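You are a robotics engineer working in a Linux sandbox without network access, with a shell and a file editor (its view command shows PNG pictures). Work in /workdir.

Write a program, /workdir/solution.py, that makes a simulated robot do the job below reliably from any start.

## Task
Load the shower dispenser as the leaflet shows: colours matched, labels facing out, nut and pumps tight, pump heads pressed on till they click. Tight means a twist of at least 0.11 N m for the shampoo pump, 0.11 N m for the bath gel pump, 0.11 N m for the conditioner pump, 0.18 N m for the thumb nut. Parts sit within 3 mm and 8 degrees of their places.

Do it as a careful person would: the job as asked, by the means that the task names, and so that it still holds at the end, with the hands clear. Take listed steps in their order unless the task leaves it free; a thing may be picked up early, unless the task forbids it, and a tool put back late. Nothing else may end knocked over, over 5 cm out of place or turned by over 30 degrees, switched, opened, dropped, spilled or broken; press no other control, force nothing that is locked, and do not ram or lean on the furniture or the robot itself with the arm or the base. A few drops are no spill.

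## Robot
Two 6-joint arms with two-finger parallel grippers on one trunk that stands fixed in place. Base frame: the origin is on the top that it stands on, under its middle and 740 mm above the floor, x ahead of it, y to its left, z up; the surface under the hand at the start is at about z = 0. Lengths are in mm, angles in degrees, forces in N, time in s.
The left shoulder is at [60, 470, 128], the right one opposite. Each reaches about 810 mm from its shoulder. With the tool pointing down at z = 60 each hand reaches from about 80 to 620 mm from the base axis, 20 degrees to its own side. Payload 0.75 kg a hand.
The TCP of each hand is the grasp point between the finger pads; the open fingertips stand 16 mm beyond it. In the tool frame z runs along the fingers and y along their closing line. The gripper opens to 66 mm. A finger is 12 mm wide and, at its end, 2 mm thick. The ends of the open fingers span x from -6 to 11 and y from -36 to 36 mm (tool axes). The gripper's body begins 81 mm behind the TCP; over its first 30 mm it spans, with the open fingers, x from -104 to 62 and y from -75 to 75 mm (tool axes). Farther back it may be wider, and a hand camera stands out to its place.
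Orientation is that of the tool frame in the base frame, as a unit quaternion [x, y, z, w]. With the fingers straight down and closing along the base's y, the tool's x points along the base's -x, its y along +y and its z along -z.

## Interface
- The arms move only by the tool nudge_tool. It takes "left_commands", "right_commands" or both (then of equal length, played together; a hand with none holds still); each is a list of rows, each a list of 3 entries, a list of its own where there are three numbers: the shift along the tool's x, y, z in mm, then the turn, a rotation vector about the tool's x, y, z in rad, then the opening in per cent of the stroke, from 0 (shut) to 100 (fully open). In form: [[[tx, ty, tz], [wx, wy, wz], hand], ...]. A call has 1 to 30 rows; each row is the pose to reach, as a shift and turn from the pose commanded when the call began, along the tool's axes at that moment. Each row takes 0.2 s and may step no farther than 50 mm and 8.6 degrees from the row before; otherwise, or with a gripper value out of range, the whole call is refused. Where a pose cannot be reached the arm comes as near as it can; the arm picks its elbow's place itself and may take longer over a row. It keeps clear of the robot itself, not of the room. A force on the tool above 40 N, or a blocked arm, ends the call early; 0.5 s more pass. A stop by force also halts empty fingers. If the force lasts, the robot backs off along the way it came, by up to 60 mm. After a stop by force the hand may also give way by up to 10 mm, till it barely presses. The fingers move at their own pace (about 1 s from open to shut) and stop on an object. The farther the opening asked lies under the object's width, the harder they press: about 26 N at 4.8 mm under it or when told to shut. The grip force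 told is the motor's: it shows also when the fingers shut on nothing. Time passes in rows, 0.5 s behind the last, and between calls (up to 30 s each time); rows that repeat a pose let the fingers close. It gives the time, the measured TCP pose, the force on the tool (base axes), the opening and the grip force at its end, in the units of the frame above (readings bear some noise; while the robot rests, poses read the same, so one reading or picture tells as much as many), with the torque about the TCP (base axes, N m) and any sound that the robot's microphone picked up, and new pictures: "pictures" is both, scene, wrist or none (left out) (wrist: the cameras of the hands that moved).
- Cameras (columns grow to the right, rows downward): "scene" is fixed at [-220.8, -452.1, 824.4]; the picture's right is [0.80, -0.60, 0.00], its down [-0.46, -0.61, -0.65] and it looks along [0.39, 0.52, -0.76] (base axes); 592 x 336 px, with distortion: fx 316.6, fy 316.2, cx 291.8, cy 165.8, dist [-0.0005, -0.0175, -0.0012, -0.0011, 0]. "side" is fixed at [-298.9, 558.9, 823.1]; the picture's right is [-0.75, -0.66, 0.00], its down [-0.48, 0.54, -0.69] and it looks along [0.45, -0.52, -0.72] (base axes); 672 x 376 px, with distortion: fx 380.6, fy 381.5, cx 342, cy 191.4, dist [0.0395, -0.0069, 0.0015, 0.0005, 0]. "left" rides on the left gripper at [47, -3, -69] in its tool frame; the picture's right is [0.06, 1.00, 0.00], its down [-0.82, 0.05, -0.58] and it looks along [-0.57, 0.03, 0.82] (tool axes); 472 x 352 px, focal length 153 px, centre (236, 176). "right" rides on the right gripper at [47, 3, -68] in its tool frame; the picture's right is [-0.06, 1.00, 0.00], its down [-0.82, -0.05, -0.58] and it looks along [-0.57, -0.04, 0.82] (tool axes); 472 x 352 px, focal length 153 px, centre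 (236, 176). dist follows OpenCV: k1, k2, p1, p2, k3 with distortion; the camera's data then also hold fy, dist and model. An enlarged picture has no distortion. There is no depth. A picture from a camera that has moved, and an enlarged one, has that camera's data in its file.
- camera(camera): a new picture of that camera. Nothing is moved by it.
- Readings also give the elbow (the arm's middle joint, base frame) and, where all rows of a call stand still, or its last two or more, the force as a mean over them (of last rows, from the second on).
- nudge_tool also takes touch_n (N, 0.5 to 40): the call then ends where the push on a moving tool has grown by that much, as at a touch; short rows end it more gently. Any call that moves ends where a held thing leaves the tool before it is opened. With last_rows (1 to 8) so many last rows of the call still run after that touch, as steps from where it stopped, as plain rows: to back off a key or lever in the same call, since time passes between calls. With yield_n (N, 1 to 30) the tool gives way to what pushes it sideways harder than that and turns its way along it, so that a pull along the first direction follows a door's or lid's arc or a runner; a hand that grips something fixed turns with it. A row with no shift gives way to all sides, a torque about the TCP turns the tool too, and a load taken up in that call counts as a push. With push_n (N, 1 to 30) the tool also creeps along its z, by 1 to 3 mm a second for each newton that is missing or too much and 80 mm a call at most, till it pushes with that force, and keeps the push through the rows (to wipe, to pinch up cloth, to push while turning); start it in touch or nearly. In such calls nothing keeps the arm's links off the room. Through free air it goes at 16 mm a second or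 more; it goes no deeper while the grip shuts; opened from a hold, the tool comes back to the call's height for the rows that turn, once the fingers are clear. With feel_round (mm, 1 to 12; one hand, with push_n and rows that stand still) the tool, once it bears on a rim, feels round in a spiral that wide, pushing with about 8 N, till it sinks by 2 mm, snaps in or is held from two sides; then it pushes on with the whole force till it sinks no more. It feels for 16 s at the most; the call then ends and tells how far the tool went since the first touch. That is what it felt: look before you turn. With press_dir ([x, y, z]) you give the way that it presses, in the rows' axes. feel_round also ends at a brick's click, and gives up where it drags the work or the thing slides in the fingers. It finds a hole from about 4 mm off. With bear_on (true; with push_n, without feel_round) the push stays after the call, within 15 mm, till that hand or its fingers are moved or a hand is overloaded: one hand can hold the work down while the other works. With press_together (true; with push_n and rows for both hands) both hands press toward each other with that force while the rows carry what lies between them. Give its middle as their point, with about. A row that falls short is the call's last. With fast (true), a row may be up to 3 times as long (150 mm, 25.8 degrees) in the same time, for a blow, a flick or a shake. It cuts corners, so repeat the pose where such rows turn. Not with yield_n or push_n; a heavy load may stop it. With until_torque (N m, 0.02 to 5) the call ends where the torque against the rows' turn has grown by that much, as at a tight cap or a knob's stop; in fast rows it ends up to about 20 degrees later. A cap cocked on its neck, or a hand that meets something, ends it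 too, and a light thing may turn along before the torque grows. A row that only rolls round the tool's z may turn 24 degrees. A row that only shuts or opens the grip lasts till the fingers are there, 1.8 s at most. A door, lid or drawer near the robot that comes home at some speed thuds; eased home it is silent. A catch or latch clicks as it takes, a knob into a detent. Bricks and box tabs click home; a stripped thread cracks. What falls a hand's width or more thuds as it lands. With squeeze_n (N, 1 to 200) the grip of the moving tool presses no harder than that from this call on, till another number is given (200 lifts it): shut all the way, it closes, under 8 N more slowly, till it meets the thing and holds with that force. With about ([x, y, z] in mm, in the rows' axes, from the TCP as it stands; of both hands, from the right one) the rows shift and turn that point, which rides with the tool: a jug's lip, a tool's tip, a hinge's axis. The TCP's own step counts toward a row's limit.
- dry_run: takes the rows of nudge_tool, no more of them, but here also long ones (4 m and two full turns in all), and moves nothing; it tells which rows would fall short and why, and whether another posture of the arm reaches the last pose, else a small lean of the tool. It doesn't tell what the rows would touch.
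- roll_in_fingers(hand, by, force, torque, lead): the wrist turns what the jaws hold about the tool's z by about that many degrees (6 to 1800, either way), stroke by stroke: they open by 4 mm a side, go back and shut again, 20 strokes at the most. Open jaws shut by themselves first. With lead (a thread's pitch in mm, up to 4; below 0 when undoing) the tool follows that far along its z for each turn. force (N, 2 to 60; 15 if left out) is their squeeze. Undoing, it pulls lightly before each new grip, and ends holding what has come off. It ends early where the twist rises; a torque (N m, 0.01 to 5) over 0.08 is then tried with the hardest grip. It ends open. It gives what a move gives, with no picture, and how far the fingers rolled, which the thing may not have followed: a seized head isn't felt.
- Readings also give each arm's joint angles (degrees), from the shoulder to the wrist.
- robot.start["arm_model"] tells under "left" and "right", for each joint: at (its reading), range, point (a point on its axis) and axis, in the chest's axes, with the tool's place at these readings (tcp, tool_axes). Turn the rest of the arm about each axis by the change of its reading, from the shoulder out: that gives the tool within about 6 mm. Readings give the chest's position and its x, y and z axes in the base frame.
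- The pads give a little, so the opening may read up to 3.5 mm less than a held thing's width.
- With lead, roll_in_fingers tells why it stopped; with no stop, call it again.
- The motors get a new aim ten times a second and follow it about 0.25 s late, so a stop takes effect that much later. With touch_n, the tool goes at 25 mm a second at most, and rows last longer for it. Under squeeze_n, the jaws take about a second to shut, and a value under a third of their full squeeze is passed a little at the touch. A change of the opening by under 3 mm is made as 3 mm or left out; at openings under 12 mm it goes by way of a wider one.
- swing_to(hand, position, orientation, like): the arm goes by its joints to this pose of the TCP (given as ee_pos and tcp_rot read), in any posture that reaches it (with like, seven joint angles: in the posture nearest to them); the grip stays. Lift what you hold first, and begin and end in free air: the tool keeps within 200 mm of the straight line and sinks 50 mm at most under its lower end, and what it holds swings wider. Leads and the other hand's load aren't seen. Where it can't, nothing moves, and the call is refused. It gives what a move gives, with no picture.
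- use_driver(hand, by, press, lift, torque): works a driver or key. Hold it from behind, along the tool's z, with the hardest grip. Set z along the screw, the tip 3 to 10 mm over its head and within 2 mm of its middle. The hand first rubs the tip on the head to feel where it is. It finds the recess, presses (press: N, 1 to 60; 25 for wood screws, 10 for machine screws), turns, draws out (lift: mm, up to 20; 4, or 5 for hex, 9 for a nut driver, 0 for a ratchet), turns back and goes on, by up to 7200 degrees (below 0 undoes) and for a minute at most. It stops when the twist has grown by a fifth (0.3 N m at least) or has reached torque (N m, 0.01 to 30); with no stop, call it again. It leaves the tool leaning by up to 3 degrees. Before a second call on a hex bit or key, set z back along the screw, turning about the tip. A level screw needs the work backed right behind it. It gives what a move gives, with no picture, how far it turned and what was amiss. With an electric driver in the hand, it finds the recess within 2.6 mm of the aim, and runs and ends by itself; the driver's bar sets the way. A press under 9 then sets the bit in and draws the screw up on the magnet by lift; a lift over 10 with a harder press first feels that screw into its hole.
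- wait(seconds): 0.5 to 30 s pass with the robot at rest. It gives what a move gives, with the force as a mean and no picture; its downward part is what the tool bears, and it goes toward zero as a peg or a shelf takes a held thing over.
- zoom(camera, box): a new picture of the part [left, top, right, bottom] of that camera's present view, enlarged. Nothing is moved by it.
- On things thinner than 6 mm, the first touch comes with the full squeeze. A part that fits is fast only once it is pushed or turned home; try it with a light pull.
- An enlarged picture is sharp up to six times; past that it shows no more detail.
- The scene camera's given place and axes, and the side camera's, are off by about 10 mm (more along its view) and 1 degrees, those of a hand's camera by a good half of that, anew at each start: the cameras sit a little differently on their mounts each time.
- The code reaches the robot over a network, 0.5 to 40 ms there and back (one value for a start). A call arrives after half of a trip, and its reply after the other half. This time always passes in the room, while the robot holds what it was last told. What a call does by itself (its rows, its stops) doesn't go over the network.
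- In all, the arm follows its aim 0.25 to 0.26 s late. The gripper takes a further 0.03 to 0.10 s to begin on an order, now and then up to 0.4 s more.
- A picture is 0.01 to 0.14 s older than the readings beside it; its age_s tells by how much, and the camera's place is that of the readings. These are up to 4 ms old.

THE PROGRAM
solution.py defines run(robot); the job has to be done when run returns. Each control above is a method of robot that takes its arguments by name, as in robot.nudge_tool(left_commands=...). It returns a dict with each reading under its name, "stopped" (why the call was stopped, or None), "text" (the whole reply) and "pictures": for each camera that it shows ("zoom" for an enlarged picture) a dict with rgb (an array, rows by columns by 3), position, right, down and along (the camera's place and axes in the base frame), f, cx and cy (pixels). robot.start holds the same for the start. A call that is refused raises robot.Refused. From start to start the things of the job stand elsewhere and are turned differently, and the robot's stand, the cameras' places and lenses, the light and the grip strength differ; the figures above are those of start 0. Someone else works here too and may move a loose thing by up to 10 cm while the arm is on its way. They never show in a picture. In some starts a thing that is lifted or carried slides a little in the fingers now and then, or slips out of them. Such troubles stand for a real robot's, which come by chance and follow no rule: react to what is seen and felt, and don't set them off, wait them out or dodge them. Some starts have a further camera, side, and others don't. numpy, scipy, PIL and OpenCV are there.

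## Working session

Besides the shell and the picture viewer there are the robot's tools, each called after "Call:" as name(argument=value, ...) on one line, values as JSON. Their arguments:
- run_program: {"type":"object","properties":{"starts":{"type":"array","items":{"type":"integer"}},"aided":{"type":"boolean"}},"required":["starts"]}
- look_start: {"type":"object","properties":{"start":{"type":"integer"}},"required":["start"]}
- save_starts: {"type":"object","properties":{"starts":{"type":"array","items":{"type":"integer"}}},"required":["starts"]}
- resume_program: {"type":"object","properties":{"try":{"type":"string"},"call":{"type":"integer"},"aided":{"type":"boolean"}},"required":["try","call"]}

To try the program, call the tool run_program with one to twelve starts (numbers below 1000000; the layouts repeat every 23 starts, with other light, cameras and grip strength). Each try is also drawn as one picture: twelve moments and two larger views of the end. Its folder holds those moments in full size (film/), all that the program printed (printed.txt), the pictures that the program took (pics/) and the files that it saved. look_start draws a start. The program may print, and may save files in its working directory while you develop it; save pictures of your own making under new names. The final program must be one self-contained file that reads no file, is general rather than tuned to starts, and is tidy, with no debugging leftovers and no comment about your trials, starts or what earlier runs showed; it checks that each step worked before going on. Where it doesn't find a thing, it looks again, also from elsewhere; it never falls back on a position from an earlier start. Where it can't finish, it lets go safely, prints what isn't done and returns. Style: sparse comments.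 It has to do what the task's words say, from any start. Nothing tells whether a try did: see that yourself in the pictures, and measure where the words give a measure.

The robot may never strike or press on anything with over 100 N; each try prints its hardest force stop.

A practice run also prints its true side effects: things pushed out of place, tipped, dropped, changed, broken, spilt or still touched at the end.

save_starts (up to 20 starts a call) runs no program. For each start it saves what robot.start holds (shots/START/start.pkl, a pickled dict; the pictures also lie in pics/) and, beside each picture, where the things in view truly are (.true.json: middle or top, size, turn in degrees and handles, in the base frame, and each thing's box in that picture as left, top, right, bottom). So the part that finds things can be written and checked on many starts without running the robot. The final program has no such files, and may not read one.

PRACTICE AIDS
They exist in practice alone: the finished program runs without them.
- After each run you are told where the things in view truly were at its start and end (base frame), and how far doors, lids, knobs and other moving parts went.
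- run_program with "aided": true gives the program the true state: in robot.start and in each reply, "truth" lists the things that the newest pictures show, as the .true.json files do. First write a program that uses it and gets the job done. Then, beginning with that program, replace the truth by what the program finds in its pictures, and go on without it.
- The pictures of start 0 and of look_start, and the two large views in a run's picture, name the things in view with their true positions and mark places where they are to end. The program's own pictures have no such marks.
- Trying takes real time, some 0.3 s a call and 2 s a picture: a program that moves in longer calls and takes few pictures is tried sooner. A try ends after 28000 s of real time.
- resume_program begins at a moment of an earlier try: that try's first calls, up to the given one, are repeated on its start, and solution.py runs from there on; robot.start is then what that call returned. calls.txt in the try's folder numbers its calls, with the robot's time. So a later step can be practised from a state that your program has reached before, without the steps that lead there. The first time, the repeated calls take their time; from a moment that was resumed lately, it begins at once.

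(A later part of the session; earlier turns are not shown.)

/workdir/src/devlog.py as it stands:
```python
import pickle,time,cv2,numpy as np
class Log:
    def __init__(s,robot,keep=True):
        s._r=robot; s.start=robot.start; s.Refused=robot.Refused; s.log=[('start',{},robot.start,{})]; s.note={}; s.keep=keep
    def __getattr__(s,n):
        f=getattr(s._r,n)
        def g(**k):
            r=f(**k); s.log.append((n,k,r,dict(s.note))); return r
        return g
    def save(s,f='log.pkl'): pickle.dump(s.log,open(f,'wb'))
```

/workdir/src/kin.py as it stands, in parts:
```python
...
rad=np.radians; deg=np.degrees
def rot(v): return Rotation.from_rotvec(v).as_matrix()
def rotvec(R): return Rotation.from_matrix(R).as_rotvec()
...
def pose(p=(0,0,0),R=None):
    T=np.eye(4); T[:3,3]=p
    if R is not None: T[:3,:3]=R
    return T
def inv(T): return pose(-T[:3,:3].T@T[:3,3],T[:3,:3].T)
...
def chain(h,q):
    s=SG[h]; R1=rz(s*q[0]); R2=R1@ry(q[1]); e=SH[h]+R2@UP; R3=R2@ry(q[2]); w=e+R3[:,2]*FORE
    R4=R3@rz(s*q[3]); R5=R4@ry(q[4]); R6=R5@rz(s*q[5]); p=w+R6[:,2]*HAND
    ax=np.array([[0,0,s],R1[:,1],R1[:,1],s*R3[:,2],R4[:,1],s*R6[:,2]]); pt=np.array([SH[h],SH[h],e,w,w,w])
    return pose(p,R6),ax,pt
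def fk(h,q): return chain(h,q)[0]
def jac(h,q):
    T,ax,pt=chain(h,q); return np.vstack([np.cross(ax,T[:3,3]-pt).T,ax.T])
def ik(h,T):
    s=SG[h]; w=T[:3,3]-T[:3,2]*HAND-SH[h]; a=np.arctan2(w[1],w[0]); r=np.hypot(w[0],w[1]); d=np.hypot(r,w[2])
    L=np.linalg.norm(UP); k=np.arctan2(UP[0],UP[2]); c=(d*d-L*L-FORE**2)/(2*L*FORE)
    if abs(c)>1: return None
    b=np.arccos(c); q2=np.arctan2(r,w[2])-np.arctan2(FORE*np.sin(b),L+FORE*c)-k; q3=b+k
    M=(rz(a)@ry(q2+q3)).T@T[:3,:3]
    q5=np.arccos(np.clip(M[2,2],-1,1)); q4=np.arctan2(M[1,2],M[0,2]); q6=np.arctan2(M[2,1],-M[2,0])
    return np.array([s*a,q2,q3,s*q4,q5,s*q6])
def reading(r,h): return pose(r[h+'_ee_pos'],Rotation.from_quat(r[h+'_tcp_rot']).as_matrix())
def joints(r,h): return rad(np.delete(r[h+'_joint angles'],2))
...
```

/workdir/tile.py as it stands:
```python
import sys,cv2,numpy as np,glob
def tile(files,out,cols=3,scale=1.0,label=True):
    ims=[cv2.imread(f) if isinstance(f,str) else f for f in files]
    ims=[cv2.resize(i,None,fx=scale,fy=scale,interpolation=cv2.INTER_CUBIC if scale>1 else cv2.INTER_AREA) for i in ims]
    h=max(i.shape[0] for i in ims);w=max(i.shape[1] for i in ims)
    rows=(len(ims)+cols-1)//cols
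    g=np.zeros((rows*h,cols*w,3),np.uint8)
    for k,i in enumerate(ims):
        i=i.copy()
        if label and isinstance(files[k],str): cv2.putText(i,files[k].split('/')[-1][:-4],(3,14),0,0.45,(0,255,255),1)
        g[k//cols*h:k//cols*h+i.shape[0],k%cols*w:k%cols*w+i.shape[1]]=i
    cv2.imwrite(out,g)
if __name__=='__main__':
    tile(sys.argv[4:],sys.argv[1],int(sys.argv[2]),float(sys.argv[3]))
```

View /workdir/tmp/b.png

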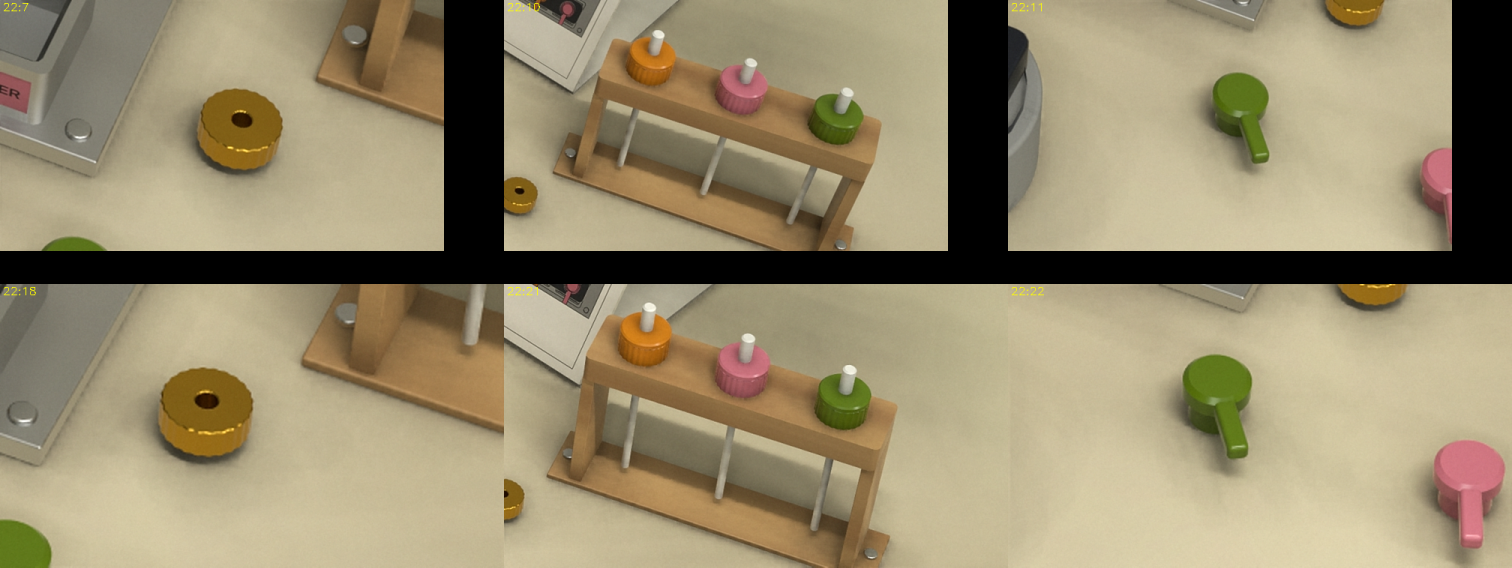

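View /workdir/tmp/a.png

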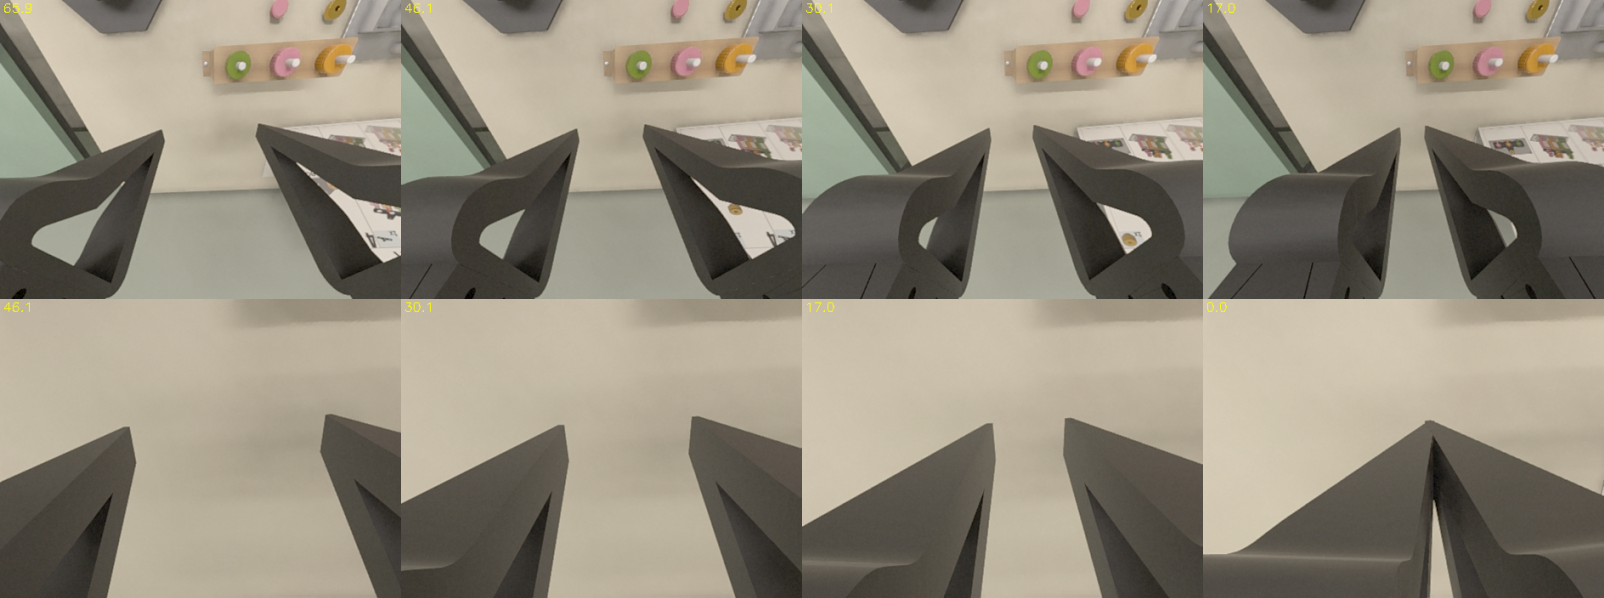

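```bash
cd /workdir; cat > tmp/stiff.py <<'E'
import sys,pickle; sys.path[:0]=['src','.']
from kin import *
np.set_printoptions(suppress=True,linewidth=200,precision=3)
def grav(h,q):
    T,ax,pt=chain(h,q); g=np.array([0,0,-1.])
    cs=[(1,pt[2]),(2,pt[3]),(5,T[:3,3])]
    # moments of unit masses at elbow, wrist, tcp
    return np.array([[np.cross(c-pt[j],g)@ax[j]/1000 if k>=j else 0 for k,c in cs] for j in range(6)])
for d in('008_start0','008_start1','008_start9'):
  L=pickle.load(open(f'runs/{d}/log.pkl','rb'))
  for h in('left','right'):
    E=[];Tq=[];G=[];S=[];prev=None
    for n,k,r,note in L:
        if n=='nudge_tool' and note.get('h')==h:
            qc=ik(h,note['C']); q=ik(h,reading(r,h)); J=jac(h,q); J[:3]/=1000
            rows=k[h+'_commands']; 
            if len(rows)<3 or np.linalg.norm(rows[-1][0])<1: continue
            D=pose(rows[-3][0],rot(rows[-3][1])); Dl=pose(rows[-1][0],rot(rows[-1][1])); qb=ik(h,note['C']@inv(Dl)@D)
            E.append(q-qc); Tq.append(J.T@np.r_[r[h+'_ft_force'],r[h+'_torque']]); G.append(grav(h,q)); S.append(qc-qb)
    E,Tq,G,S=map(np.array,(E,Tq,G,S))
    if abs(E).max()>.1: ok=abs(E).max(1)<.1; E,Tq,G,S=E[ok],Tq[ok],G[ok],S[ok]
    print(d,h,len(E))
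    for j in range(6):
        A=np.c_[Tq[:,j],G[:,j],np.ones(len(E))]; x=np.linalg.lstsq(A,deg(E[:,j]),rcond=None)[0]
        m=abs(S[:,j])>rad(.7); B=np.c_[np.sign(S[:,j]),G[:,j],np.ones(len(E))][m]; y=np.linalg.lstsq(B,deg(E[m,j]),rcond=None)[0]
        print('  ',j+1,'deg/Nm, sag',x,'res %.3f'%(deg(E[:,j])-A@x).std(),' | fric',y,'res %.3f'%(deg(E[m,j])-B@y).std(),m.sum())
E
python3 tmp/stiff.py
```

```text
008_start0 left 23
   1 deg/Nm, sag [0.077 0.    0.    0.    0.079] res 0.136  | fric [-0.078  0.     0.     0.     0.087] res 0.121 18
   2 deg/Nm, sag [ -0.11  -88.986  82.22    5.709 -25.627] res 0.507  | fric [ -0.5     7.488 -10.29    5.355   1.808] res 0.164 16
   3 deg/Nm, sag [ 0.163  0.    27.291 -3.707 -6.362] res 0.258  | fric [-0.547 -0.     3.893 -3.007  0.337] res 0.239 16
   4 deg/Nm, sag [ 0.33  -0.    -0.     2.407 -0.1  ] res 0.184  | fric [-0.221  0.     0.     0.558 -0.03 ] res 0.143 15
   5 deg/Nm, sag [-0.047  0.     0.     3.453 -0.1  ] res 0.276  | fric [-0.257  0.     0.     2.119 -0.011] res 0.213 17
   6 deg/Nm, sag [5.01  0.    0.    0.    0.093] res 0.266  | fric [-0.254  0.     0.    -0.     0.077] res 0.174 23
008_start0 right 23
   1 deg/Nm, sag [0.003 0.    0.    0.    0.069] res 0.184  | fric [-0.046  0.     0.     0.     0.077] res 0.155 17
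   2 deg/Nm, sag [ -0.334  31.234 -31.518  -0.342  10.503] res 0.573  | fric [ -0.758 -23.163  28.784  -1.165  -7.843] res 0.326 18
   3 deg/Nm, sag [  0.179  -0.    -29.906   2.623   8.568] res 0.470  | fric [ -0.649  -0.    -28.748   1.612   8.504] res 0.352 21
   4 deg/Nm, sag [ 0.262 -0.     0.     3.844 -0.04 ] res 0.186  | fric [-0.154  0.     0.     1.897 -0.087] res 0.169 19
   5 deg/Nm, sag [-0.065 -0.     0.     2.647 -0.101] res 0.395  | fric [-0.345 -0.     0.    -2.324  0.056] res 0.315 20
   6 deg/Nm, sag [ 1.293  0.     0.    -0.     0.122] res 0.274  | fric [-0.212  0.     0.     0.     0.136] res 0.201 20
008_start1 left 23
   1 deg/Nm, sag [-0.129  0.     0.     0.    -0.002] res 0.106  | fric [-0.049  0.     0.     0.     0.002] res 0.079 17
   2 deg/Nm, sag [ -0.156 -85.204  86.709  -1.428 -24.315] res 0.578  | fric [ -0.709 -15.895  19.548   0.066  -5.484] res 0.090 19
   3 deg/Nm, sag [ 0.148  0.    19.989 -0.476 -5.201] res 0.189  | fric [-0.453  0.     6.037 -0.268 -1.111] res 0.137 19
   4 deg/Nm, sag [ 0.517 -0.     0.     2.977 -0.02 ] res 0.230  | fric [-0.26   0.     0.     0.798  0.033] res 0.176 16
   5 deg/Nm, sag [-0.049  0.     0.     1.733 -0.095] res 0.192  | fric [-0.154 -0.     0.     0.895 -0.042] res 0.210 16
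   6 deg/Nm, sag [2.124 0.    0.    0.    0.044] res 0.274  | fric [-0.257  0.     0.    -0.     0.008] res 0.130 22
008_start1 right 23
   1 deg/Nm, sag [0.024 0.    0.    0.    0.043] res 0.174  | fric [-0.064  0.     0.     0.     0.048] res 0.175 18
   2 deg/Nm, sag [ -0.114 -87.731  89.156  -2.223 -25.124] res 0.497  | fric [ -0.623 -13.553  16.204   1.198  -4.673] res 0.095 15
   3 deg/Nm, sag [ 0.122  0.    26.487  1.038 -7.819] res 0.194  | fric [-0.379  0.     3.786  1.196 -1.131] res 0.151 19
   4 deg/Nm, sag [ 0.385 -0.     0.     4.23   0.018] res 0.189  | fric [-0.148  0.     0.     3.009 -0.021] res 0.156 18
   5 deg/Nm, sag [-0.033  0.     0.     1.564 -0.004] res 0.241  | fric [-0.211  0.     0.     0.787  0.031] res 0.142 21
   6 deg/Nm, sag [ 3.209  0.     0.    -0.     0.012] res 0.273  | fric [-0.188  0.     0.    -0.    -0.009] res 0.233 22
008_start9 left 23
   1 deg/Nm, sag [-0.026  0.     0.     0.    -0.01 ] res 0.154  | fric [-0.108  0.     0.     0.    -0.03 ] res 0.121 17
   2 deg/Nm, sag [ -0.037   8.725 -13.382   2.991   4.126] res 0.580  | fric [-0.62   8.124 -8.763  4.287  1.722] res 0.067 16
   3 deg/Nm, sag [ 0.116  0.    -7.755  0.525  2.609] res 0.221  | fric [-0.353  0.    -8.36  -1.13   3.351] res 0.150 17
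   4 deg/Nm, sag [-0.42   0.     0.     4.929 -0.037] res 0.132  | fric [-0.162 -0.     0.     2.557  0.072] res 0.152 14
   5 deg/Nm, sag [-0.004 -0.     0.     2.008 -0.04 ] res 0.177  | fric [-0.099  0.     0.     0.843 -0.017] res 0.143 17
   6 deg/Nm, sag [ 1.504  0.     0.     0.    -0.001] res 0.260  | fric [-0.222  0.     0.     0.    -0.027] res 0.141 22
008_start9 right 23
   1 deg/Nm, sag [-0.001  0.     0.     0.     0.012] res 0.110  | fric [-0.073  0.     0.     0.    -0.019] res 0.090 16
   2 deg/Nm, sag [ -0.598 -27.113  28.116   0.079  -7.563] res 0.461  | fric [ -0.677 -11.933  12.741   3.224  -4.409] res 0.162 18
   3 deg/Nm, sag [ 0.144 -0.    -5.988 -0.556  2.502] res 0.192  | fric [-0.416  0.    -3.546 -1.028  1.903] res 0.182 21
   4 deg/Nm, sag [ 0.059 -0.     0.     6.256  0.086] res 0.194  | fric [-0.231  0.     0.     3.371  0.055] res 0.118 18
   5 deg/Nm, sag [-0.045 -0.     0.     2.413 -0.108] res 0.216  | fric [-0.171 -0.     0.     0.797 -0.089] res 0.162 20
   6 deg/Nm, sag [-0.672  0.     0.    -0.     0.024] res 0.281  | fric [-0.199  0.     0.    -0.     0.021] res 0.211 21
```

```bash
cd /workdir; cat exp/e2.py; python3 - <<'E'
import sys,pickle; sys.path[:0]=['src','.']
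from kin import *
np.set_printoptions(suppress=True,linewidth=200,precision=2,floatmode='fixed',sign=' ')
L=pickle.load(open('runs/007_start0/log.pkl','rb'))
print(len(L))
q0=None
for i,(n,k,r,note) in enumerate(L[:130]):
    if n=='nudge_tool' and 'C' in note:
        h=note.get('h','right' if 'right_commands' in k else 'left'); qc=ik(h,note['C']); q=ik(h,reading(r,h))
        if q0 is None or abs(qc-q0).max()>rad(8): q0=qc
        if i<75: print(i,len(k[h+'_commands']),deg(qc-q0),deg(q-q0))
E
```

```text
import sys; sys.path.insert(0,'/workdir/src')
from kin import *
from devlog import Log
def run(robot):
    robot=Log(robot); rng=np.random.default_rng(1)
    C={}
    def swing(h,T):
        r=robot.swing_to(hand=h,position=T[:3,3].tolist(),orientation=Rotation.from_matrix(T[:3,:3]).as_quat().tolist(),like=np.insert(deg(ik(h,T)),2,0).tolist()); C[h]=T; robot.log[-1][3].update(h=h,C=T,tag='swing'); show(h,r,'swing'); return r
    def show(h,r,tag):
        T=reading(r,h); q=ik(h,T); qc=ik(h,C[h])
        print(tag,h,r['time_s'],r['stopped'],np.round(T[:3,3]-C[h][:3,3],1),'dq',np.round(deg(q-qc),2),'tau',np.round(jac(h,q).T@np.r_[np.array(r[h+'_ft_force'])/1000,r[h+'_torque']],2),'qc',np.round(deg(qc),1))
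    def go(h,T,hold=0,step=30,tag='go'):
        D=inv(C[h])@T; w=rotvec(D[:3,:3]); n=int(max(1,np.ceil(np.linalg.norm(D[:3,3])/step),np.ceil(deg(np.linalg.norm(w))/8)))
        rows=[[(D[:3,3]*i/n).tolist(),(w*i/n).tolist(),100] for i in range(1,n+1)]; rows+=[rows[-1]]*hold
        C[h]=T; robot.note=dict(h=h,C=T,tag=tag)
        r=robot.nudge_tool(**{h+'_commands':rows}); show(h,r,tag); return r
    try:
        for h,s in(('left',1),('right',-1)):
            home=pose([200,s*250,260],down(0))
            swing(h,home)
            for i in range(30):
                while True:
                    T=pose([rng.uniform(130,260),s*rng.uniform(-40,200),rng.uniform(190,250)],rot(np.r_[rng.normal(0,0.15,2),0])@down(rng.uniform(-1.6,1.6)))
                    q=ik(h,T)
                    if q is not None and q[2]>rad(35) and q[4]<rad(120) and abs(q[5])<rad(160): break
                go(h,T,hold=2)
                if i%10==9:
                    go(h,T,hold=3,tag='hold')
            T=pose([190,s*30,190],down(0)); go(h,T,hold=2)
            for ax in range(3):
                for d in [1]*6+[-1]*12+[1]*6:
                    T=T.copy(); T[ax,3]+=d*1.0; go(h,T,tag='step%d%+d'%(ax,d))
            go(h,home,hold=2); swing(h,home)
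    finally: robot.save()
219
2 5 [ 0.00  0.00  0.00  0.00  0.00  0.00] [ 0.38  0.23 -0.00 -0.12  0.25  0.36]
3 7 [ 0.00  0.00  0.00  0.00  0.00  0.00] [-0.15  0.99 -0.05  0.10  0.18 -0.36]
4 6 [ 0.00  0.00  0.00  0.00  0.00  0.00] [-0.12  1.05  0.65  0.04 -0.25  0.27]
5 16 [ 0.00  0.00  0.00  0.00  0.00  0.00] [ 0.11  0.18  0.92 -0.26  0.15 -0.20]
6 8 [ 0.00  0.00  0.00  0.00  0.00  0.00] [ 0.05  1.17 -0.84 -0.13  0.76  0.16]
7 6 [ 0.00  0.00  0.00  0.00  0.00  0.00] [-0.01  1.83 -0.40  0.01  0.28 -0.09]
8 6 [ 0.00  0.00  0.00  0.00  0.00  0.00] [ 0.06  0.55  0.67 -0.09 -0.19  0.41]
9 7 [ 0.00  0.00  0.00  0.00  0.00  0.00] [-0.25  1.28  0.00  0.47  0.11 -0.49]
10 14 [ 0.00  0.00  0.00  0.00  0.00  0.00] [ 0.08  0.64  0.59 -0.15 -0.01  0.18]
11 8 [ 0.00  0.00  0.00  0.00  0.00  0.00] [ 0.36  1.00  0.59 -0.41 -0.18  0.23]
12 4 [ 0.00  0.00  0.00  0.00  0.00  0.00] [ 0.33  0.95  0.66 -0.41 -0.20  0.19]
13 13 [ 0.00  0.00  0.00  0.00  0.00  0.00] [ 0.07  0.30  1.00 -0.23 -0.14 -0.25]
14 19 [ 0.00  0.00  0.00  0.00  0.00  0.00] [-0.07  1.55 -0.08  0.06  0.17  0.05]
15 8 [ 0.00  0.00  0.00  0.00  0.00  0.00] [-0.14  0.10  1.62  0.27 -0.64 -0.44]
16 7 [ 0.00  0.00  0.00  0.00  0.00  0.00] [-0.44  1.66 -0.15 -0.18  0.02 -0.57]
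17 8 [ 0.00  0.00  0.00  0.00  0.00  0.00] [-0.06  0.34  1.26  0.29 -0.50  0.21]
18 16 [ 0.00  0.00  0.00  0.00  0.00  0.00] [-0.02  0.28  0.92  0.10  0.16 -0.20]
19 10 [ 0.00  0.00  0.00  0.00  0.00  0.00] [-0.23  0.08  1.33 -0.00 -0.40  0.17]
20 8 [ 0.00  0.00  0.00  0.00  0.00  0.00] [-0.27  0.79  0.11 -0.12  0.60  0.13]
21 8 [ 0.00  0.00  0.00  0.00  0.00  0.00] [-0.09 -0.06  1.54 -0.03 -0.55 -0.15]
22 10 [ 0.00  0.00  0.00  0.00  0.00  0.00] [ 0.38  1.42 -0.12  0.17  0.17  0.34]
23 4 [ 0.00  0.00  0.00  0.00  0.00  0.00] [ 0.44  1.40 -0.08  0.06  0.18  0.40]
24 20 [ 0.00  0.00  0.00  0.00  0.00  0.00] [-0.10  0.05  1.18 -0.26 -0.15  0.38]
25 5 [ 0.00  0.00  0.00  0.00  0.00  0.00] [-0.16  1.25  0.34  0.07 -0.52 -0.13]
26 8 [ 0.00  0.00  0.00  0.00  0.00  0.00] [-0.24 -0.30  1.50  0.43  0.06 -0.21]
27 10 [ 0.00  0.00  0.00  0.00  0.00  0.00] [-0.00  1.15 -0.46 -0.07  0.82 -0.14]
28 7 [ 0.00  0.00  0.00  0.00  0.00  0.00] [ 0.05  0.17  1.26  0.05 -0.38  0.48]
29 6 [ 0.00  0.00  0.00  0.00  0.00  0.00] [ 0.08  1.16  0.67  0.15  0.06  0.01]
30 13 [ 0.00  0.00  0.00  0.00  0.00  0.00] [-0.09  1.22 -0.14 -0.19  0.19 -0.53]
31 22 [ 0.00  0.00  0.00  0.00  0.00  0.00] [ 0.08  1.18  0.17 -0.07  0.18  0.25]
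32 15 [ 0.00  0.00  0.00  0.00  0.00  0.00] [-0.30 -0.06  1.45  0.35 -0.52 -0.35]
33 7 [ 0.00  0.00  0.00  0.00  0.00  0.00] [ 0.01  1.30  0.17 -0.23 -0.33  0.24]
34 4 [ 0.00  0.00  0.00  0.00  0.00  0.00] [ 0.02  1.25  0.25 -0.22 -0.35  0.25]
35 7 [ 0.00  0.00  0.00  0.00  0.00  0.00] [-0.08  0.68 -0.35  0.05  1.11  0.26]
36 1 [-0.12  0.06 -0.10  0.00  0.03 -0.12] [-0.10  0.83 -0.54  0.08  1.05  0.13]
37 1 [-0.24  0.13 -0.19  0.00  0.07 -0.24] [-0.22  0.80 -0.50  0.18  0.71  0.01]
38 1 [-0.36  0.19 -0.29  0.00  0.10 -0.36] [-0.23  0.79 -0.46  0.18  0.68 -0.00]
39 1 [-0.48  0.25 -0.39  0.00  0.13 -0.48] [-0.47  0.78 -0.40  0.17  0.64 -0.24]
40 1 [-0.60  0.32 -0.49  0.00  0.17 -0.60] [-0.48  0.78 -0.39  0.17  0.62 -0.25]
41 1 [-0.72  0.38 -0.59  0.00  0.20 -0.72] [-0.58  0.81 -0.40  0.17  0.60 -0.46]
42 1 [-0.60  0.32 -0.49  0.00  0.17 -0.60] [-0.62  0.81 -0.38  0.17  0.58 -0.39]
43 1 [-0.48  0.25 -0.39  0.00  0.13 -0.48] [-0.62  0.84 -0.40  0.17  0.58 -0.39]
44 1 [-0.36  0.19 -0.29  0.00  0.10 -0.36] [-0.53  0.86 -0.41  0.17  0.57 -0.42]
45 1 [-0.24  0.13 -0.19  0.00  0.07 -0.24] [-0.41  0.88 -0.43  0.17  0.56 -0.29]
46 1 [-0.12  0.06 -0.10  0.00  0.03 -0.12] [-0.24  0.89 -0.44  0.18  0.56 -0.13]
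47 1 [ 0.00  0.00  0.00  0.00  0.00  0.00] [-0.04  0.85 -0.36  0.07  0.49  0.07]
48 1 [ 0.12 -0.06  0.09 -0.00 -0.03  0.12] [ 0.10  0.85 -0.13  0.01  0.48  0.33]
49 1 [ 0.24 -0.12  0.19 -0.00 -0.07  0.24] [ 0.15  0.87  0.04 -0.02  0.40  0.38]
50 1 [ 0.36 -0.18  0.28 -0.00 -0.10  0.36] [ 0.16  0.84  0.15 -0.02  0.31  0.39]
51 1 [ 0.48 -0.24  0.37 -0.00 -0.13  0.48] [ 0.36  0.81  0.26 -0.02  0.24  0.48]
52 1 [ 0.60 -0.30  0.47 -0.00 -0.16  0.60] [ 0.42  0.82  0.20 -0.02  0.29  0.53]
53 1 [ 0.72 -0.36  0.56 -0.00 -0.19  0.72] [ 0.60  0.78  0.36 -0.01  0.17  0.72]
54 1 [ 0.60 -0.30  0.47 -0.00 -0.16  0.60] [ 0.60  0.78  0.36 -0.01  0.17  0.72]
55 1 [ 0.48 -0.24  0.37 -0.00 -0.13  0.48] [ 0.57  0.82  0.38  0.07  0.25  0.69]
56 1 [ 0.36 -0.18  0.28 -0.00 -0.10  0.36] [ 0.57  0.80  0.43  0.07  0.22  0.68]
57 1 [ 0.24 -0.12  0.19 -0.00 -0.07  0.24] [ 0.45  0.81  0.45  0.06  0.19  0.68]
58 1 [ 0.12 -0.06  0.09 -0.00 -0.03  0.12] [ 0.44  0.82  0.42  0.06  0.21  0.67]
59 1 [ 0.00  0.00  0.00  0.00  0.00  0.00] [ 0.13  0.81  0.37  0.06  0.27  0.36]
60 1 [-0.04 -0.21  0.32  0.00 -0.11 -0.04] [ 0.10  0.83  0.32  0.06  0.30  0.33]
61 1 [-0.07 -0.42  0.64  0.00 -0.22 -0.07] [ 0.14  0.79  0.41 -0.05  0.22  0.37]
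62 1 [-0.11 -0.63  0.96  0.00 -0.33 -0.11] [ 0.03  0.79  0.95 -0.01 -0.07  0.26]
63 1 [-0.14 -0.84  1.27  0.00 -0.44 -0.14] [-0.02  0.80  1.05 -0.04 -0.07  0.21]
64 1 [-0.18 -1.04  1.59  0.00 -0.54 -0.18] [-0.06  0.67  1.46  0.03 -0.21  0.16]
65 1 [-0.22 -1.25  1.90  0.00 -0.65 -0.22] [-0.03  0.64  1.75  0.00 -0.36  0.20]
66 1 [-0.18 -1.04  1.59  0.00 -0.54 -0.18] [-0.04  0.62  1.78  0.00 -0.37  0.19]
67 1 [-0.14 -0.84  1.27  0.00 -0.44 -0.14] [-0.05  0.63  1.74 -0.00 -0.33  0.18]
68 1 [-0.11 -0.63  0.96  0.00 -0.33 -0.11] [-0.07  0.67  1.57 -0.00 -0.21  0.16]
69 1 [-0.07 -0.42  0.64  0.00 -0.22 -0.07] [-0.06  0.71  1.34  0.03 -0.13  0.17]
70 1 [-0.04 -0.21  0.32  0.00 -0.11 -0.04] [-0.03  0.71  1.18 -0.04 -0.11  0.20]
71 1 [ 0.00  0.00  0.00  0.00  0.00  0.00] [-0.04  0.64  1.11 -0.01 -0.09  0.19]
72 1 [ 0.04  0.21 -0.32 -0.00  0.11  0.04] [-0.10  0.66  0.54  0.12  0.03  0.13]
73 1 [ 0.07  0.42 -0.65 -0.00  0.22  0.07] [-0.11  0.77  0.05  0.12  0.41  0.12]
74 1 [ 0.11  0.63 -0.97 -0.00  0.34  0.11] [-0.10  0.97 -0.17  0.12  0.42  0.13]
```

```bash
cd /workdir; python3 - <<'E'
import sys,pickle; sys.path[:0]=['src','.']
from kin import *
np.set_printoptions(suppress=True,linewidth=200,precision=3,floatmode='fixed',sign=' ')
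for d in('008_start0','008_start1','008_start9'):
  L=pickle.load(open(f'runs/{d}/log.pkl','rb'))
  print(L[0][2]['chest position'] if 'chest position' in L[0][2] else list(L[0][2].keys()), L[0][2].get('chest axes'))
  for h in('left','right'):
    E=[]
    for n,k,r,note in L:
        if n=='nudge_tool' and note.get('h')==h:
            T=fk(h,joints(r,h)); M=reading(r,h); E.append(np.r_[M[:3,3]-T[:3,3],deg(rotvec(M[:3,:3]@T[:3,:3].T))])
    print(d,h,np.mean(E,0),np.std(E,0))
p=L[-2][2]['pictures']['zoom']; print({k:v for k,v in p.items() if k!='rgb'})
print(L[0][2]['arm_model'])
import glob
for s in range(26):
    st=pickle.load(open(f'shots/{s}/start.pkl','rb')); print(s,st['chest position'],np.array(st['chest axes'])[0],st['left_ee_pos'],st['right_ee_pos'],st['arm_model']['left']['joints'][0]['point'] if 'joints' in st['arm_model']['left'] else '')
E
```

```text
[-0.0, 0.0, 128.0] [[1.0, 0.0004, 0.0], [-0.0004, 1.0, 0.0], [0.0, 0.0, 1.0]]
008_start0 left [-0.025  0.005  0.165 -0.017 -0.029  0.066] [ 0.204  0.158  0.331  0.070  0.060  0.050]
008_start0 right [ 0.091  0.009  0.107  0.002 -0.028 -0.034] [ 0.238  0.164  0.292  0.079  0.071  0.052]
[-0.1, 0.1, 127.9] [[1.0, 0.0004, 0.0], [-0.0004, 1.0, 0.0], [0.0, 0.0, 1.0]]
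008_start1 left [ 0.025  0.003  0.134 -0.020 -0.043  0.037] [ 0.259  0.209  0.234  0.059  0.074  0.054]
008_start1 right [ 0.097 -0.059  0.110 -0.010 -0.032 -0.059] [ 0.231  0.215  0.312  0.073  0.051  0.055]
[-0.0, -0.0, 128.0] [[1.0, 0.0, 0.0], [0.0, 1.0, 0.0], [0.0, 0.0, 1.0]]
008_start9 left [-0.004 -0.038  0.042 -0.022 -0.017  0.036] [ 0.262  0.250  0.259  0.070  0.067  0.060]
008_start9 right [ 0.030 -0.057  0.044 -0.019 -0.021 -0.037] [ 0.194  0.247  0.272  0.072  0.057  0.057]
{'position': array([ 214.900, -325.800,  335.200]), 'right': array([ 0.063,  0.998, -0.007]), 'down': array([ 0.824, -0.048,  0.565]), 'along': array([ 0.563, -0.042, -0.825]), 'f': 447.5, 'cx': 236.0, 'cy': 222.9, 'age_s': 0.032}
{'left': {'at': [51.6, 16.36, 0.0, 60.41, 0.02, 104.2, 51.27], 'range': [[-175.0, 175.0], [-104.0, 70.0], [0.0, 0.0], [2.0, 178.0], [-175.0, 175.0], [-105.0, 126.0], [-175.0, 175.0]], 'point': [[60.0, 470.0, -48.0], [60.0, 470.0, 0.0], [60.0, 470.0, 0.0], [148.0, 359.0, 271.1], [268.9, 206.4, 316.9], [329.4, 130.1, 339.7], [328.3, 131.5, 235.0]], 'axis': [[0.0, 0.0, -1.0], [0.7837, 0.6212, 0.0], [0.0, 0.0, 0.0], [0.7837, 0.6212, 0.0], [-0.6047, 0.7629, -0.2287], [0.7837, 0.6211, -0.0004], [0.0109, -0.0131, 0.9999]], 'slides': [False, False, False, False, False, False, False], 'tcp': [327.3, 132.7, 140.0], 'tool_axes': [[-0.9999, 0.005, 0.0102], [0.0052, 0.9999, 0.0131], [-0.0101, 0.0131, -0.9999]]}, 'right': {'at': [0.09, -3.54, 0.0, 87.63, -0.14, 96.78, 0.07], 'range': [[-175.0, 175.0], [-104.0, 70.0], [0.0, 0.0], [2.0, 178.0], [-175.0, 175.0], [-105.0, 126.0], [-175.0, 175.0]], 'point': [[60.0, -470.0, -48.0], [60.0, -470.0, 0.0], [60.0, -470.0, 0.0], [100.9, -469.9, 303.1], [299.8, -469.6, 323.7], [399.3, -469.4, 334.1], [397.7, -469.7, 229.3]], 'axis': [[0.0,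 0.0, 1.0], [-0.0016, 1.0, 0.0], [0.0, 0.0, 0.0], [-0.0016, 1.0, 0.0], [0.9947, 0.0016, 0.103], [-0.0014, 1.0, -0.0024], [-0.015, -0.0024, -0.9999]], 'slides': [False, False, False, False, False, False, False], 'tcp': [396.4, -469.9, 134.3], 'tool_axes': [[-0.9999, 0.0006, 0.0142], [0.0006, 1.0, -0.0024], [-0.0142, -0.0024, -0.9999]]}}
0 [-0.0, 0.0, 128.0] [ 1.000  0.000  0.000] [297.6, 191.0, 268.7] [329.2, -126.1, 268.0] 
1 [-0.1, 0.1, 127.9] [ 1.000  0.000  0.000] [396.6, 469.6, 290.7] [313.9, -430.9, 295.8] 
2 [0.1, 0.1, 128.1] [ 1.000  0.000  0.000] [300.6, 469.6, 325.1] [278.8, -311.7, 352.5] 
3 [-0.1, 0.0, 128.0] [ 1.000  0.000  0.000] [396.3, 469.6, 293.0] [356.0, -402.1, 298.2] 
4 [0.1, 0.2, 128.0] [ 1.000  0.000  0.000] [283.6, 50.1, 268.0] [309.3, -281.5, 291.7] 
5 [-0.1, 0.1, 128.0] [ 1.000  0.000  0.000] [296.1, 193.3, 269.1] [277.3, -79.5, 298.8] 
6 [0.0, -0.0, 128.1] [ 1.000  0.000  0.000] [259.1, 127.1, 300.1] [337.8, -102.9, 268.1] 
7 [0.0, -0.1, 128.1] [ 1.000  0.000  0.000] [396.6, 469.6, 264.6] [292.9, -395.7, 270.3] 
8 [0.2, -0.1, 127.9] [ 1.000  0.000  0.000] [396.4, 470.8, 264.7] [340.1, -428.7, 270.2] 
9 [-0.0, -0.0, 128.0] [ 1.000  0.000  0.000] [327.4, 132.8, 268.0] [396.5, -470.0, 262.2] 
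10 [-0.1, -0.1, 128.0] [ 1.000 -0.000  0.000] [282.1, 60.3, 267.8] [282.2, -213.1, 299.4] 
11 [0.0, 0.0, 128.1] [ 1.000  0.000  0.000] [300.4, 470.3, 324.8] [265.8, -323.6, 349.9] 
12 [-0.2, 0.1, 128.0] [ 1.000  0.000  0.000] [300.6, 470.1, 324.9] [261.8, -325.9, 366.4] 
13 [-0.1, -0.0, 128.1] [ 1.000  0.000  0.000] [396.3, 469.5, 262.7] [366.8, -378.1, 269.3] 
14 [0.1, -0.1, 128.1] [ 1.000  0.000  0.000] [300.7, 470.5, 325.6] [286.5, -305.3, 355.5] 
15 [0.2, 0.1, 128.0] [ 1.000  0.000  0.000] [300.7, 470.5, 325.1] [284.8, -307.1, 346.5] 
16 [0.1, 0.1, 128.0] [ 1.000  0.000  0.000] [283.2, 53.9, 267.9] [341.6, -239.9, 269.2] 
17 [0.1, 0.0, 128.0] [ 1.000  0.000  0.000] [286.7, 36.9, 267.7] [273.3, -224.8, 319.5] 
18 [-0.0, 0.0, 128.2] [ 1.000  0.000  0.000] [397.1, 470.2, 298.1] [296.0, -335.2, 302.5] 
19 [0.1, -0.2, 128.2] [ 1.000  0.000  0.000] [300.1, 470.0, 316.3] [302.5, -289.2, 321.4] 
20 [-0.0, 0.0, 128.0] [ 1.000  0.000  0.000] [300.2, 470.3, 325.2] [267.3, -322.0, 341.1] 
21 [-0.2, 0.2, 128.1] [ 1.000  0.000  0.000] [340.1, 242.7, 269.2] [337.7, -103.3, 268.5] 
22 [0.2, -0.0, 128.0] [ 1.000  0.000  0.000] [264.6, 114.9, 295.6] [316.7, -155.6, 268.9] 
23 [-0.0, -0.0, 128.1] [ 1.000  0.000  0.000] [259.2, 127.6, 295.3] [328.5, -127.9, 268.1] 
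24 [-0.1, -0.0, 128.1] [ 1.000  0.000  0.000] [396.5, 469.4, 264.5] [374.2, -394.9, 269.8] 
25 [-0.0, 0.0, 127.9] [ 1.000  0.000  0.000] [300.4, 469.5, 310.3] [277.2, -219.8, 312.7] 
```

```bash
cd /workdir; ls shots/10 shots/10/pics; python3 tile.py tmp/a.png 2 1.15 shots/10/pics/000_scene.png shots/10/pics/000_side.png shots/11/pics/000_scene.png shots/11/pics/000_side.png shots/2/pics/000_scene.png shots/18/pics/000_scene.png
```

```text
shots/10:
pics
start.pkl

shots/10/pics:
000_left.json
000_left.png
000_left.true.json
000_right.json
000_right.png
000_right.true.json
000_scene.json
000_scene.png
000_scene.true.json
000_side.json
000_side.png
000_side.true.json
```

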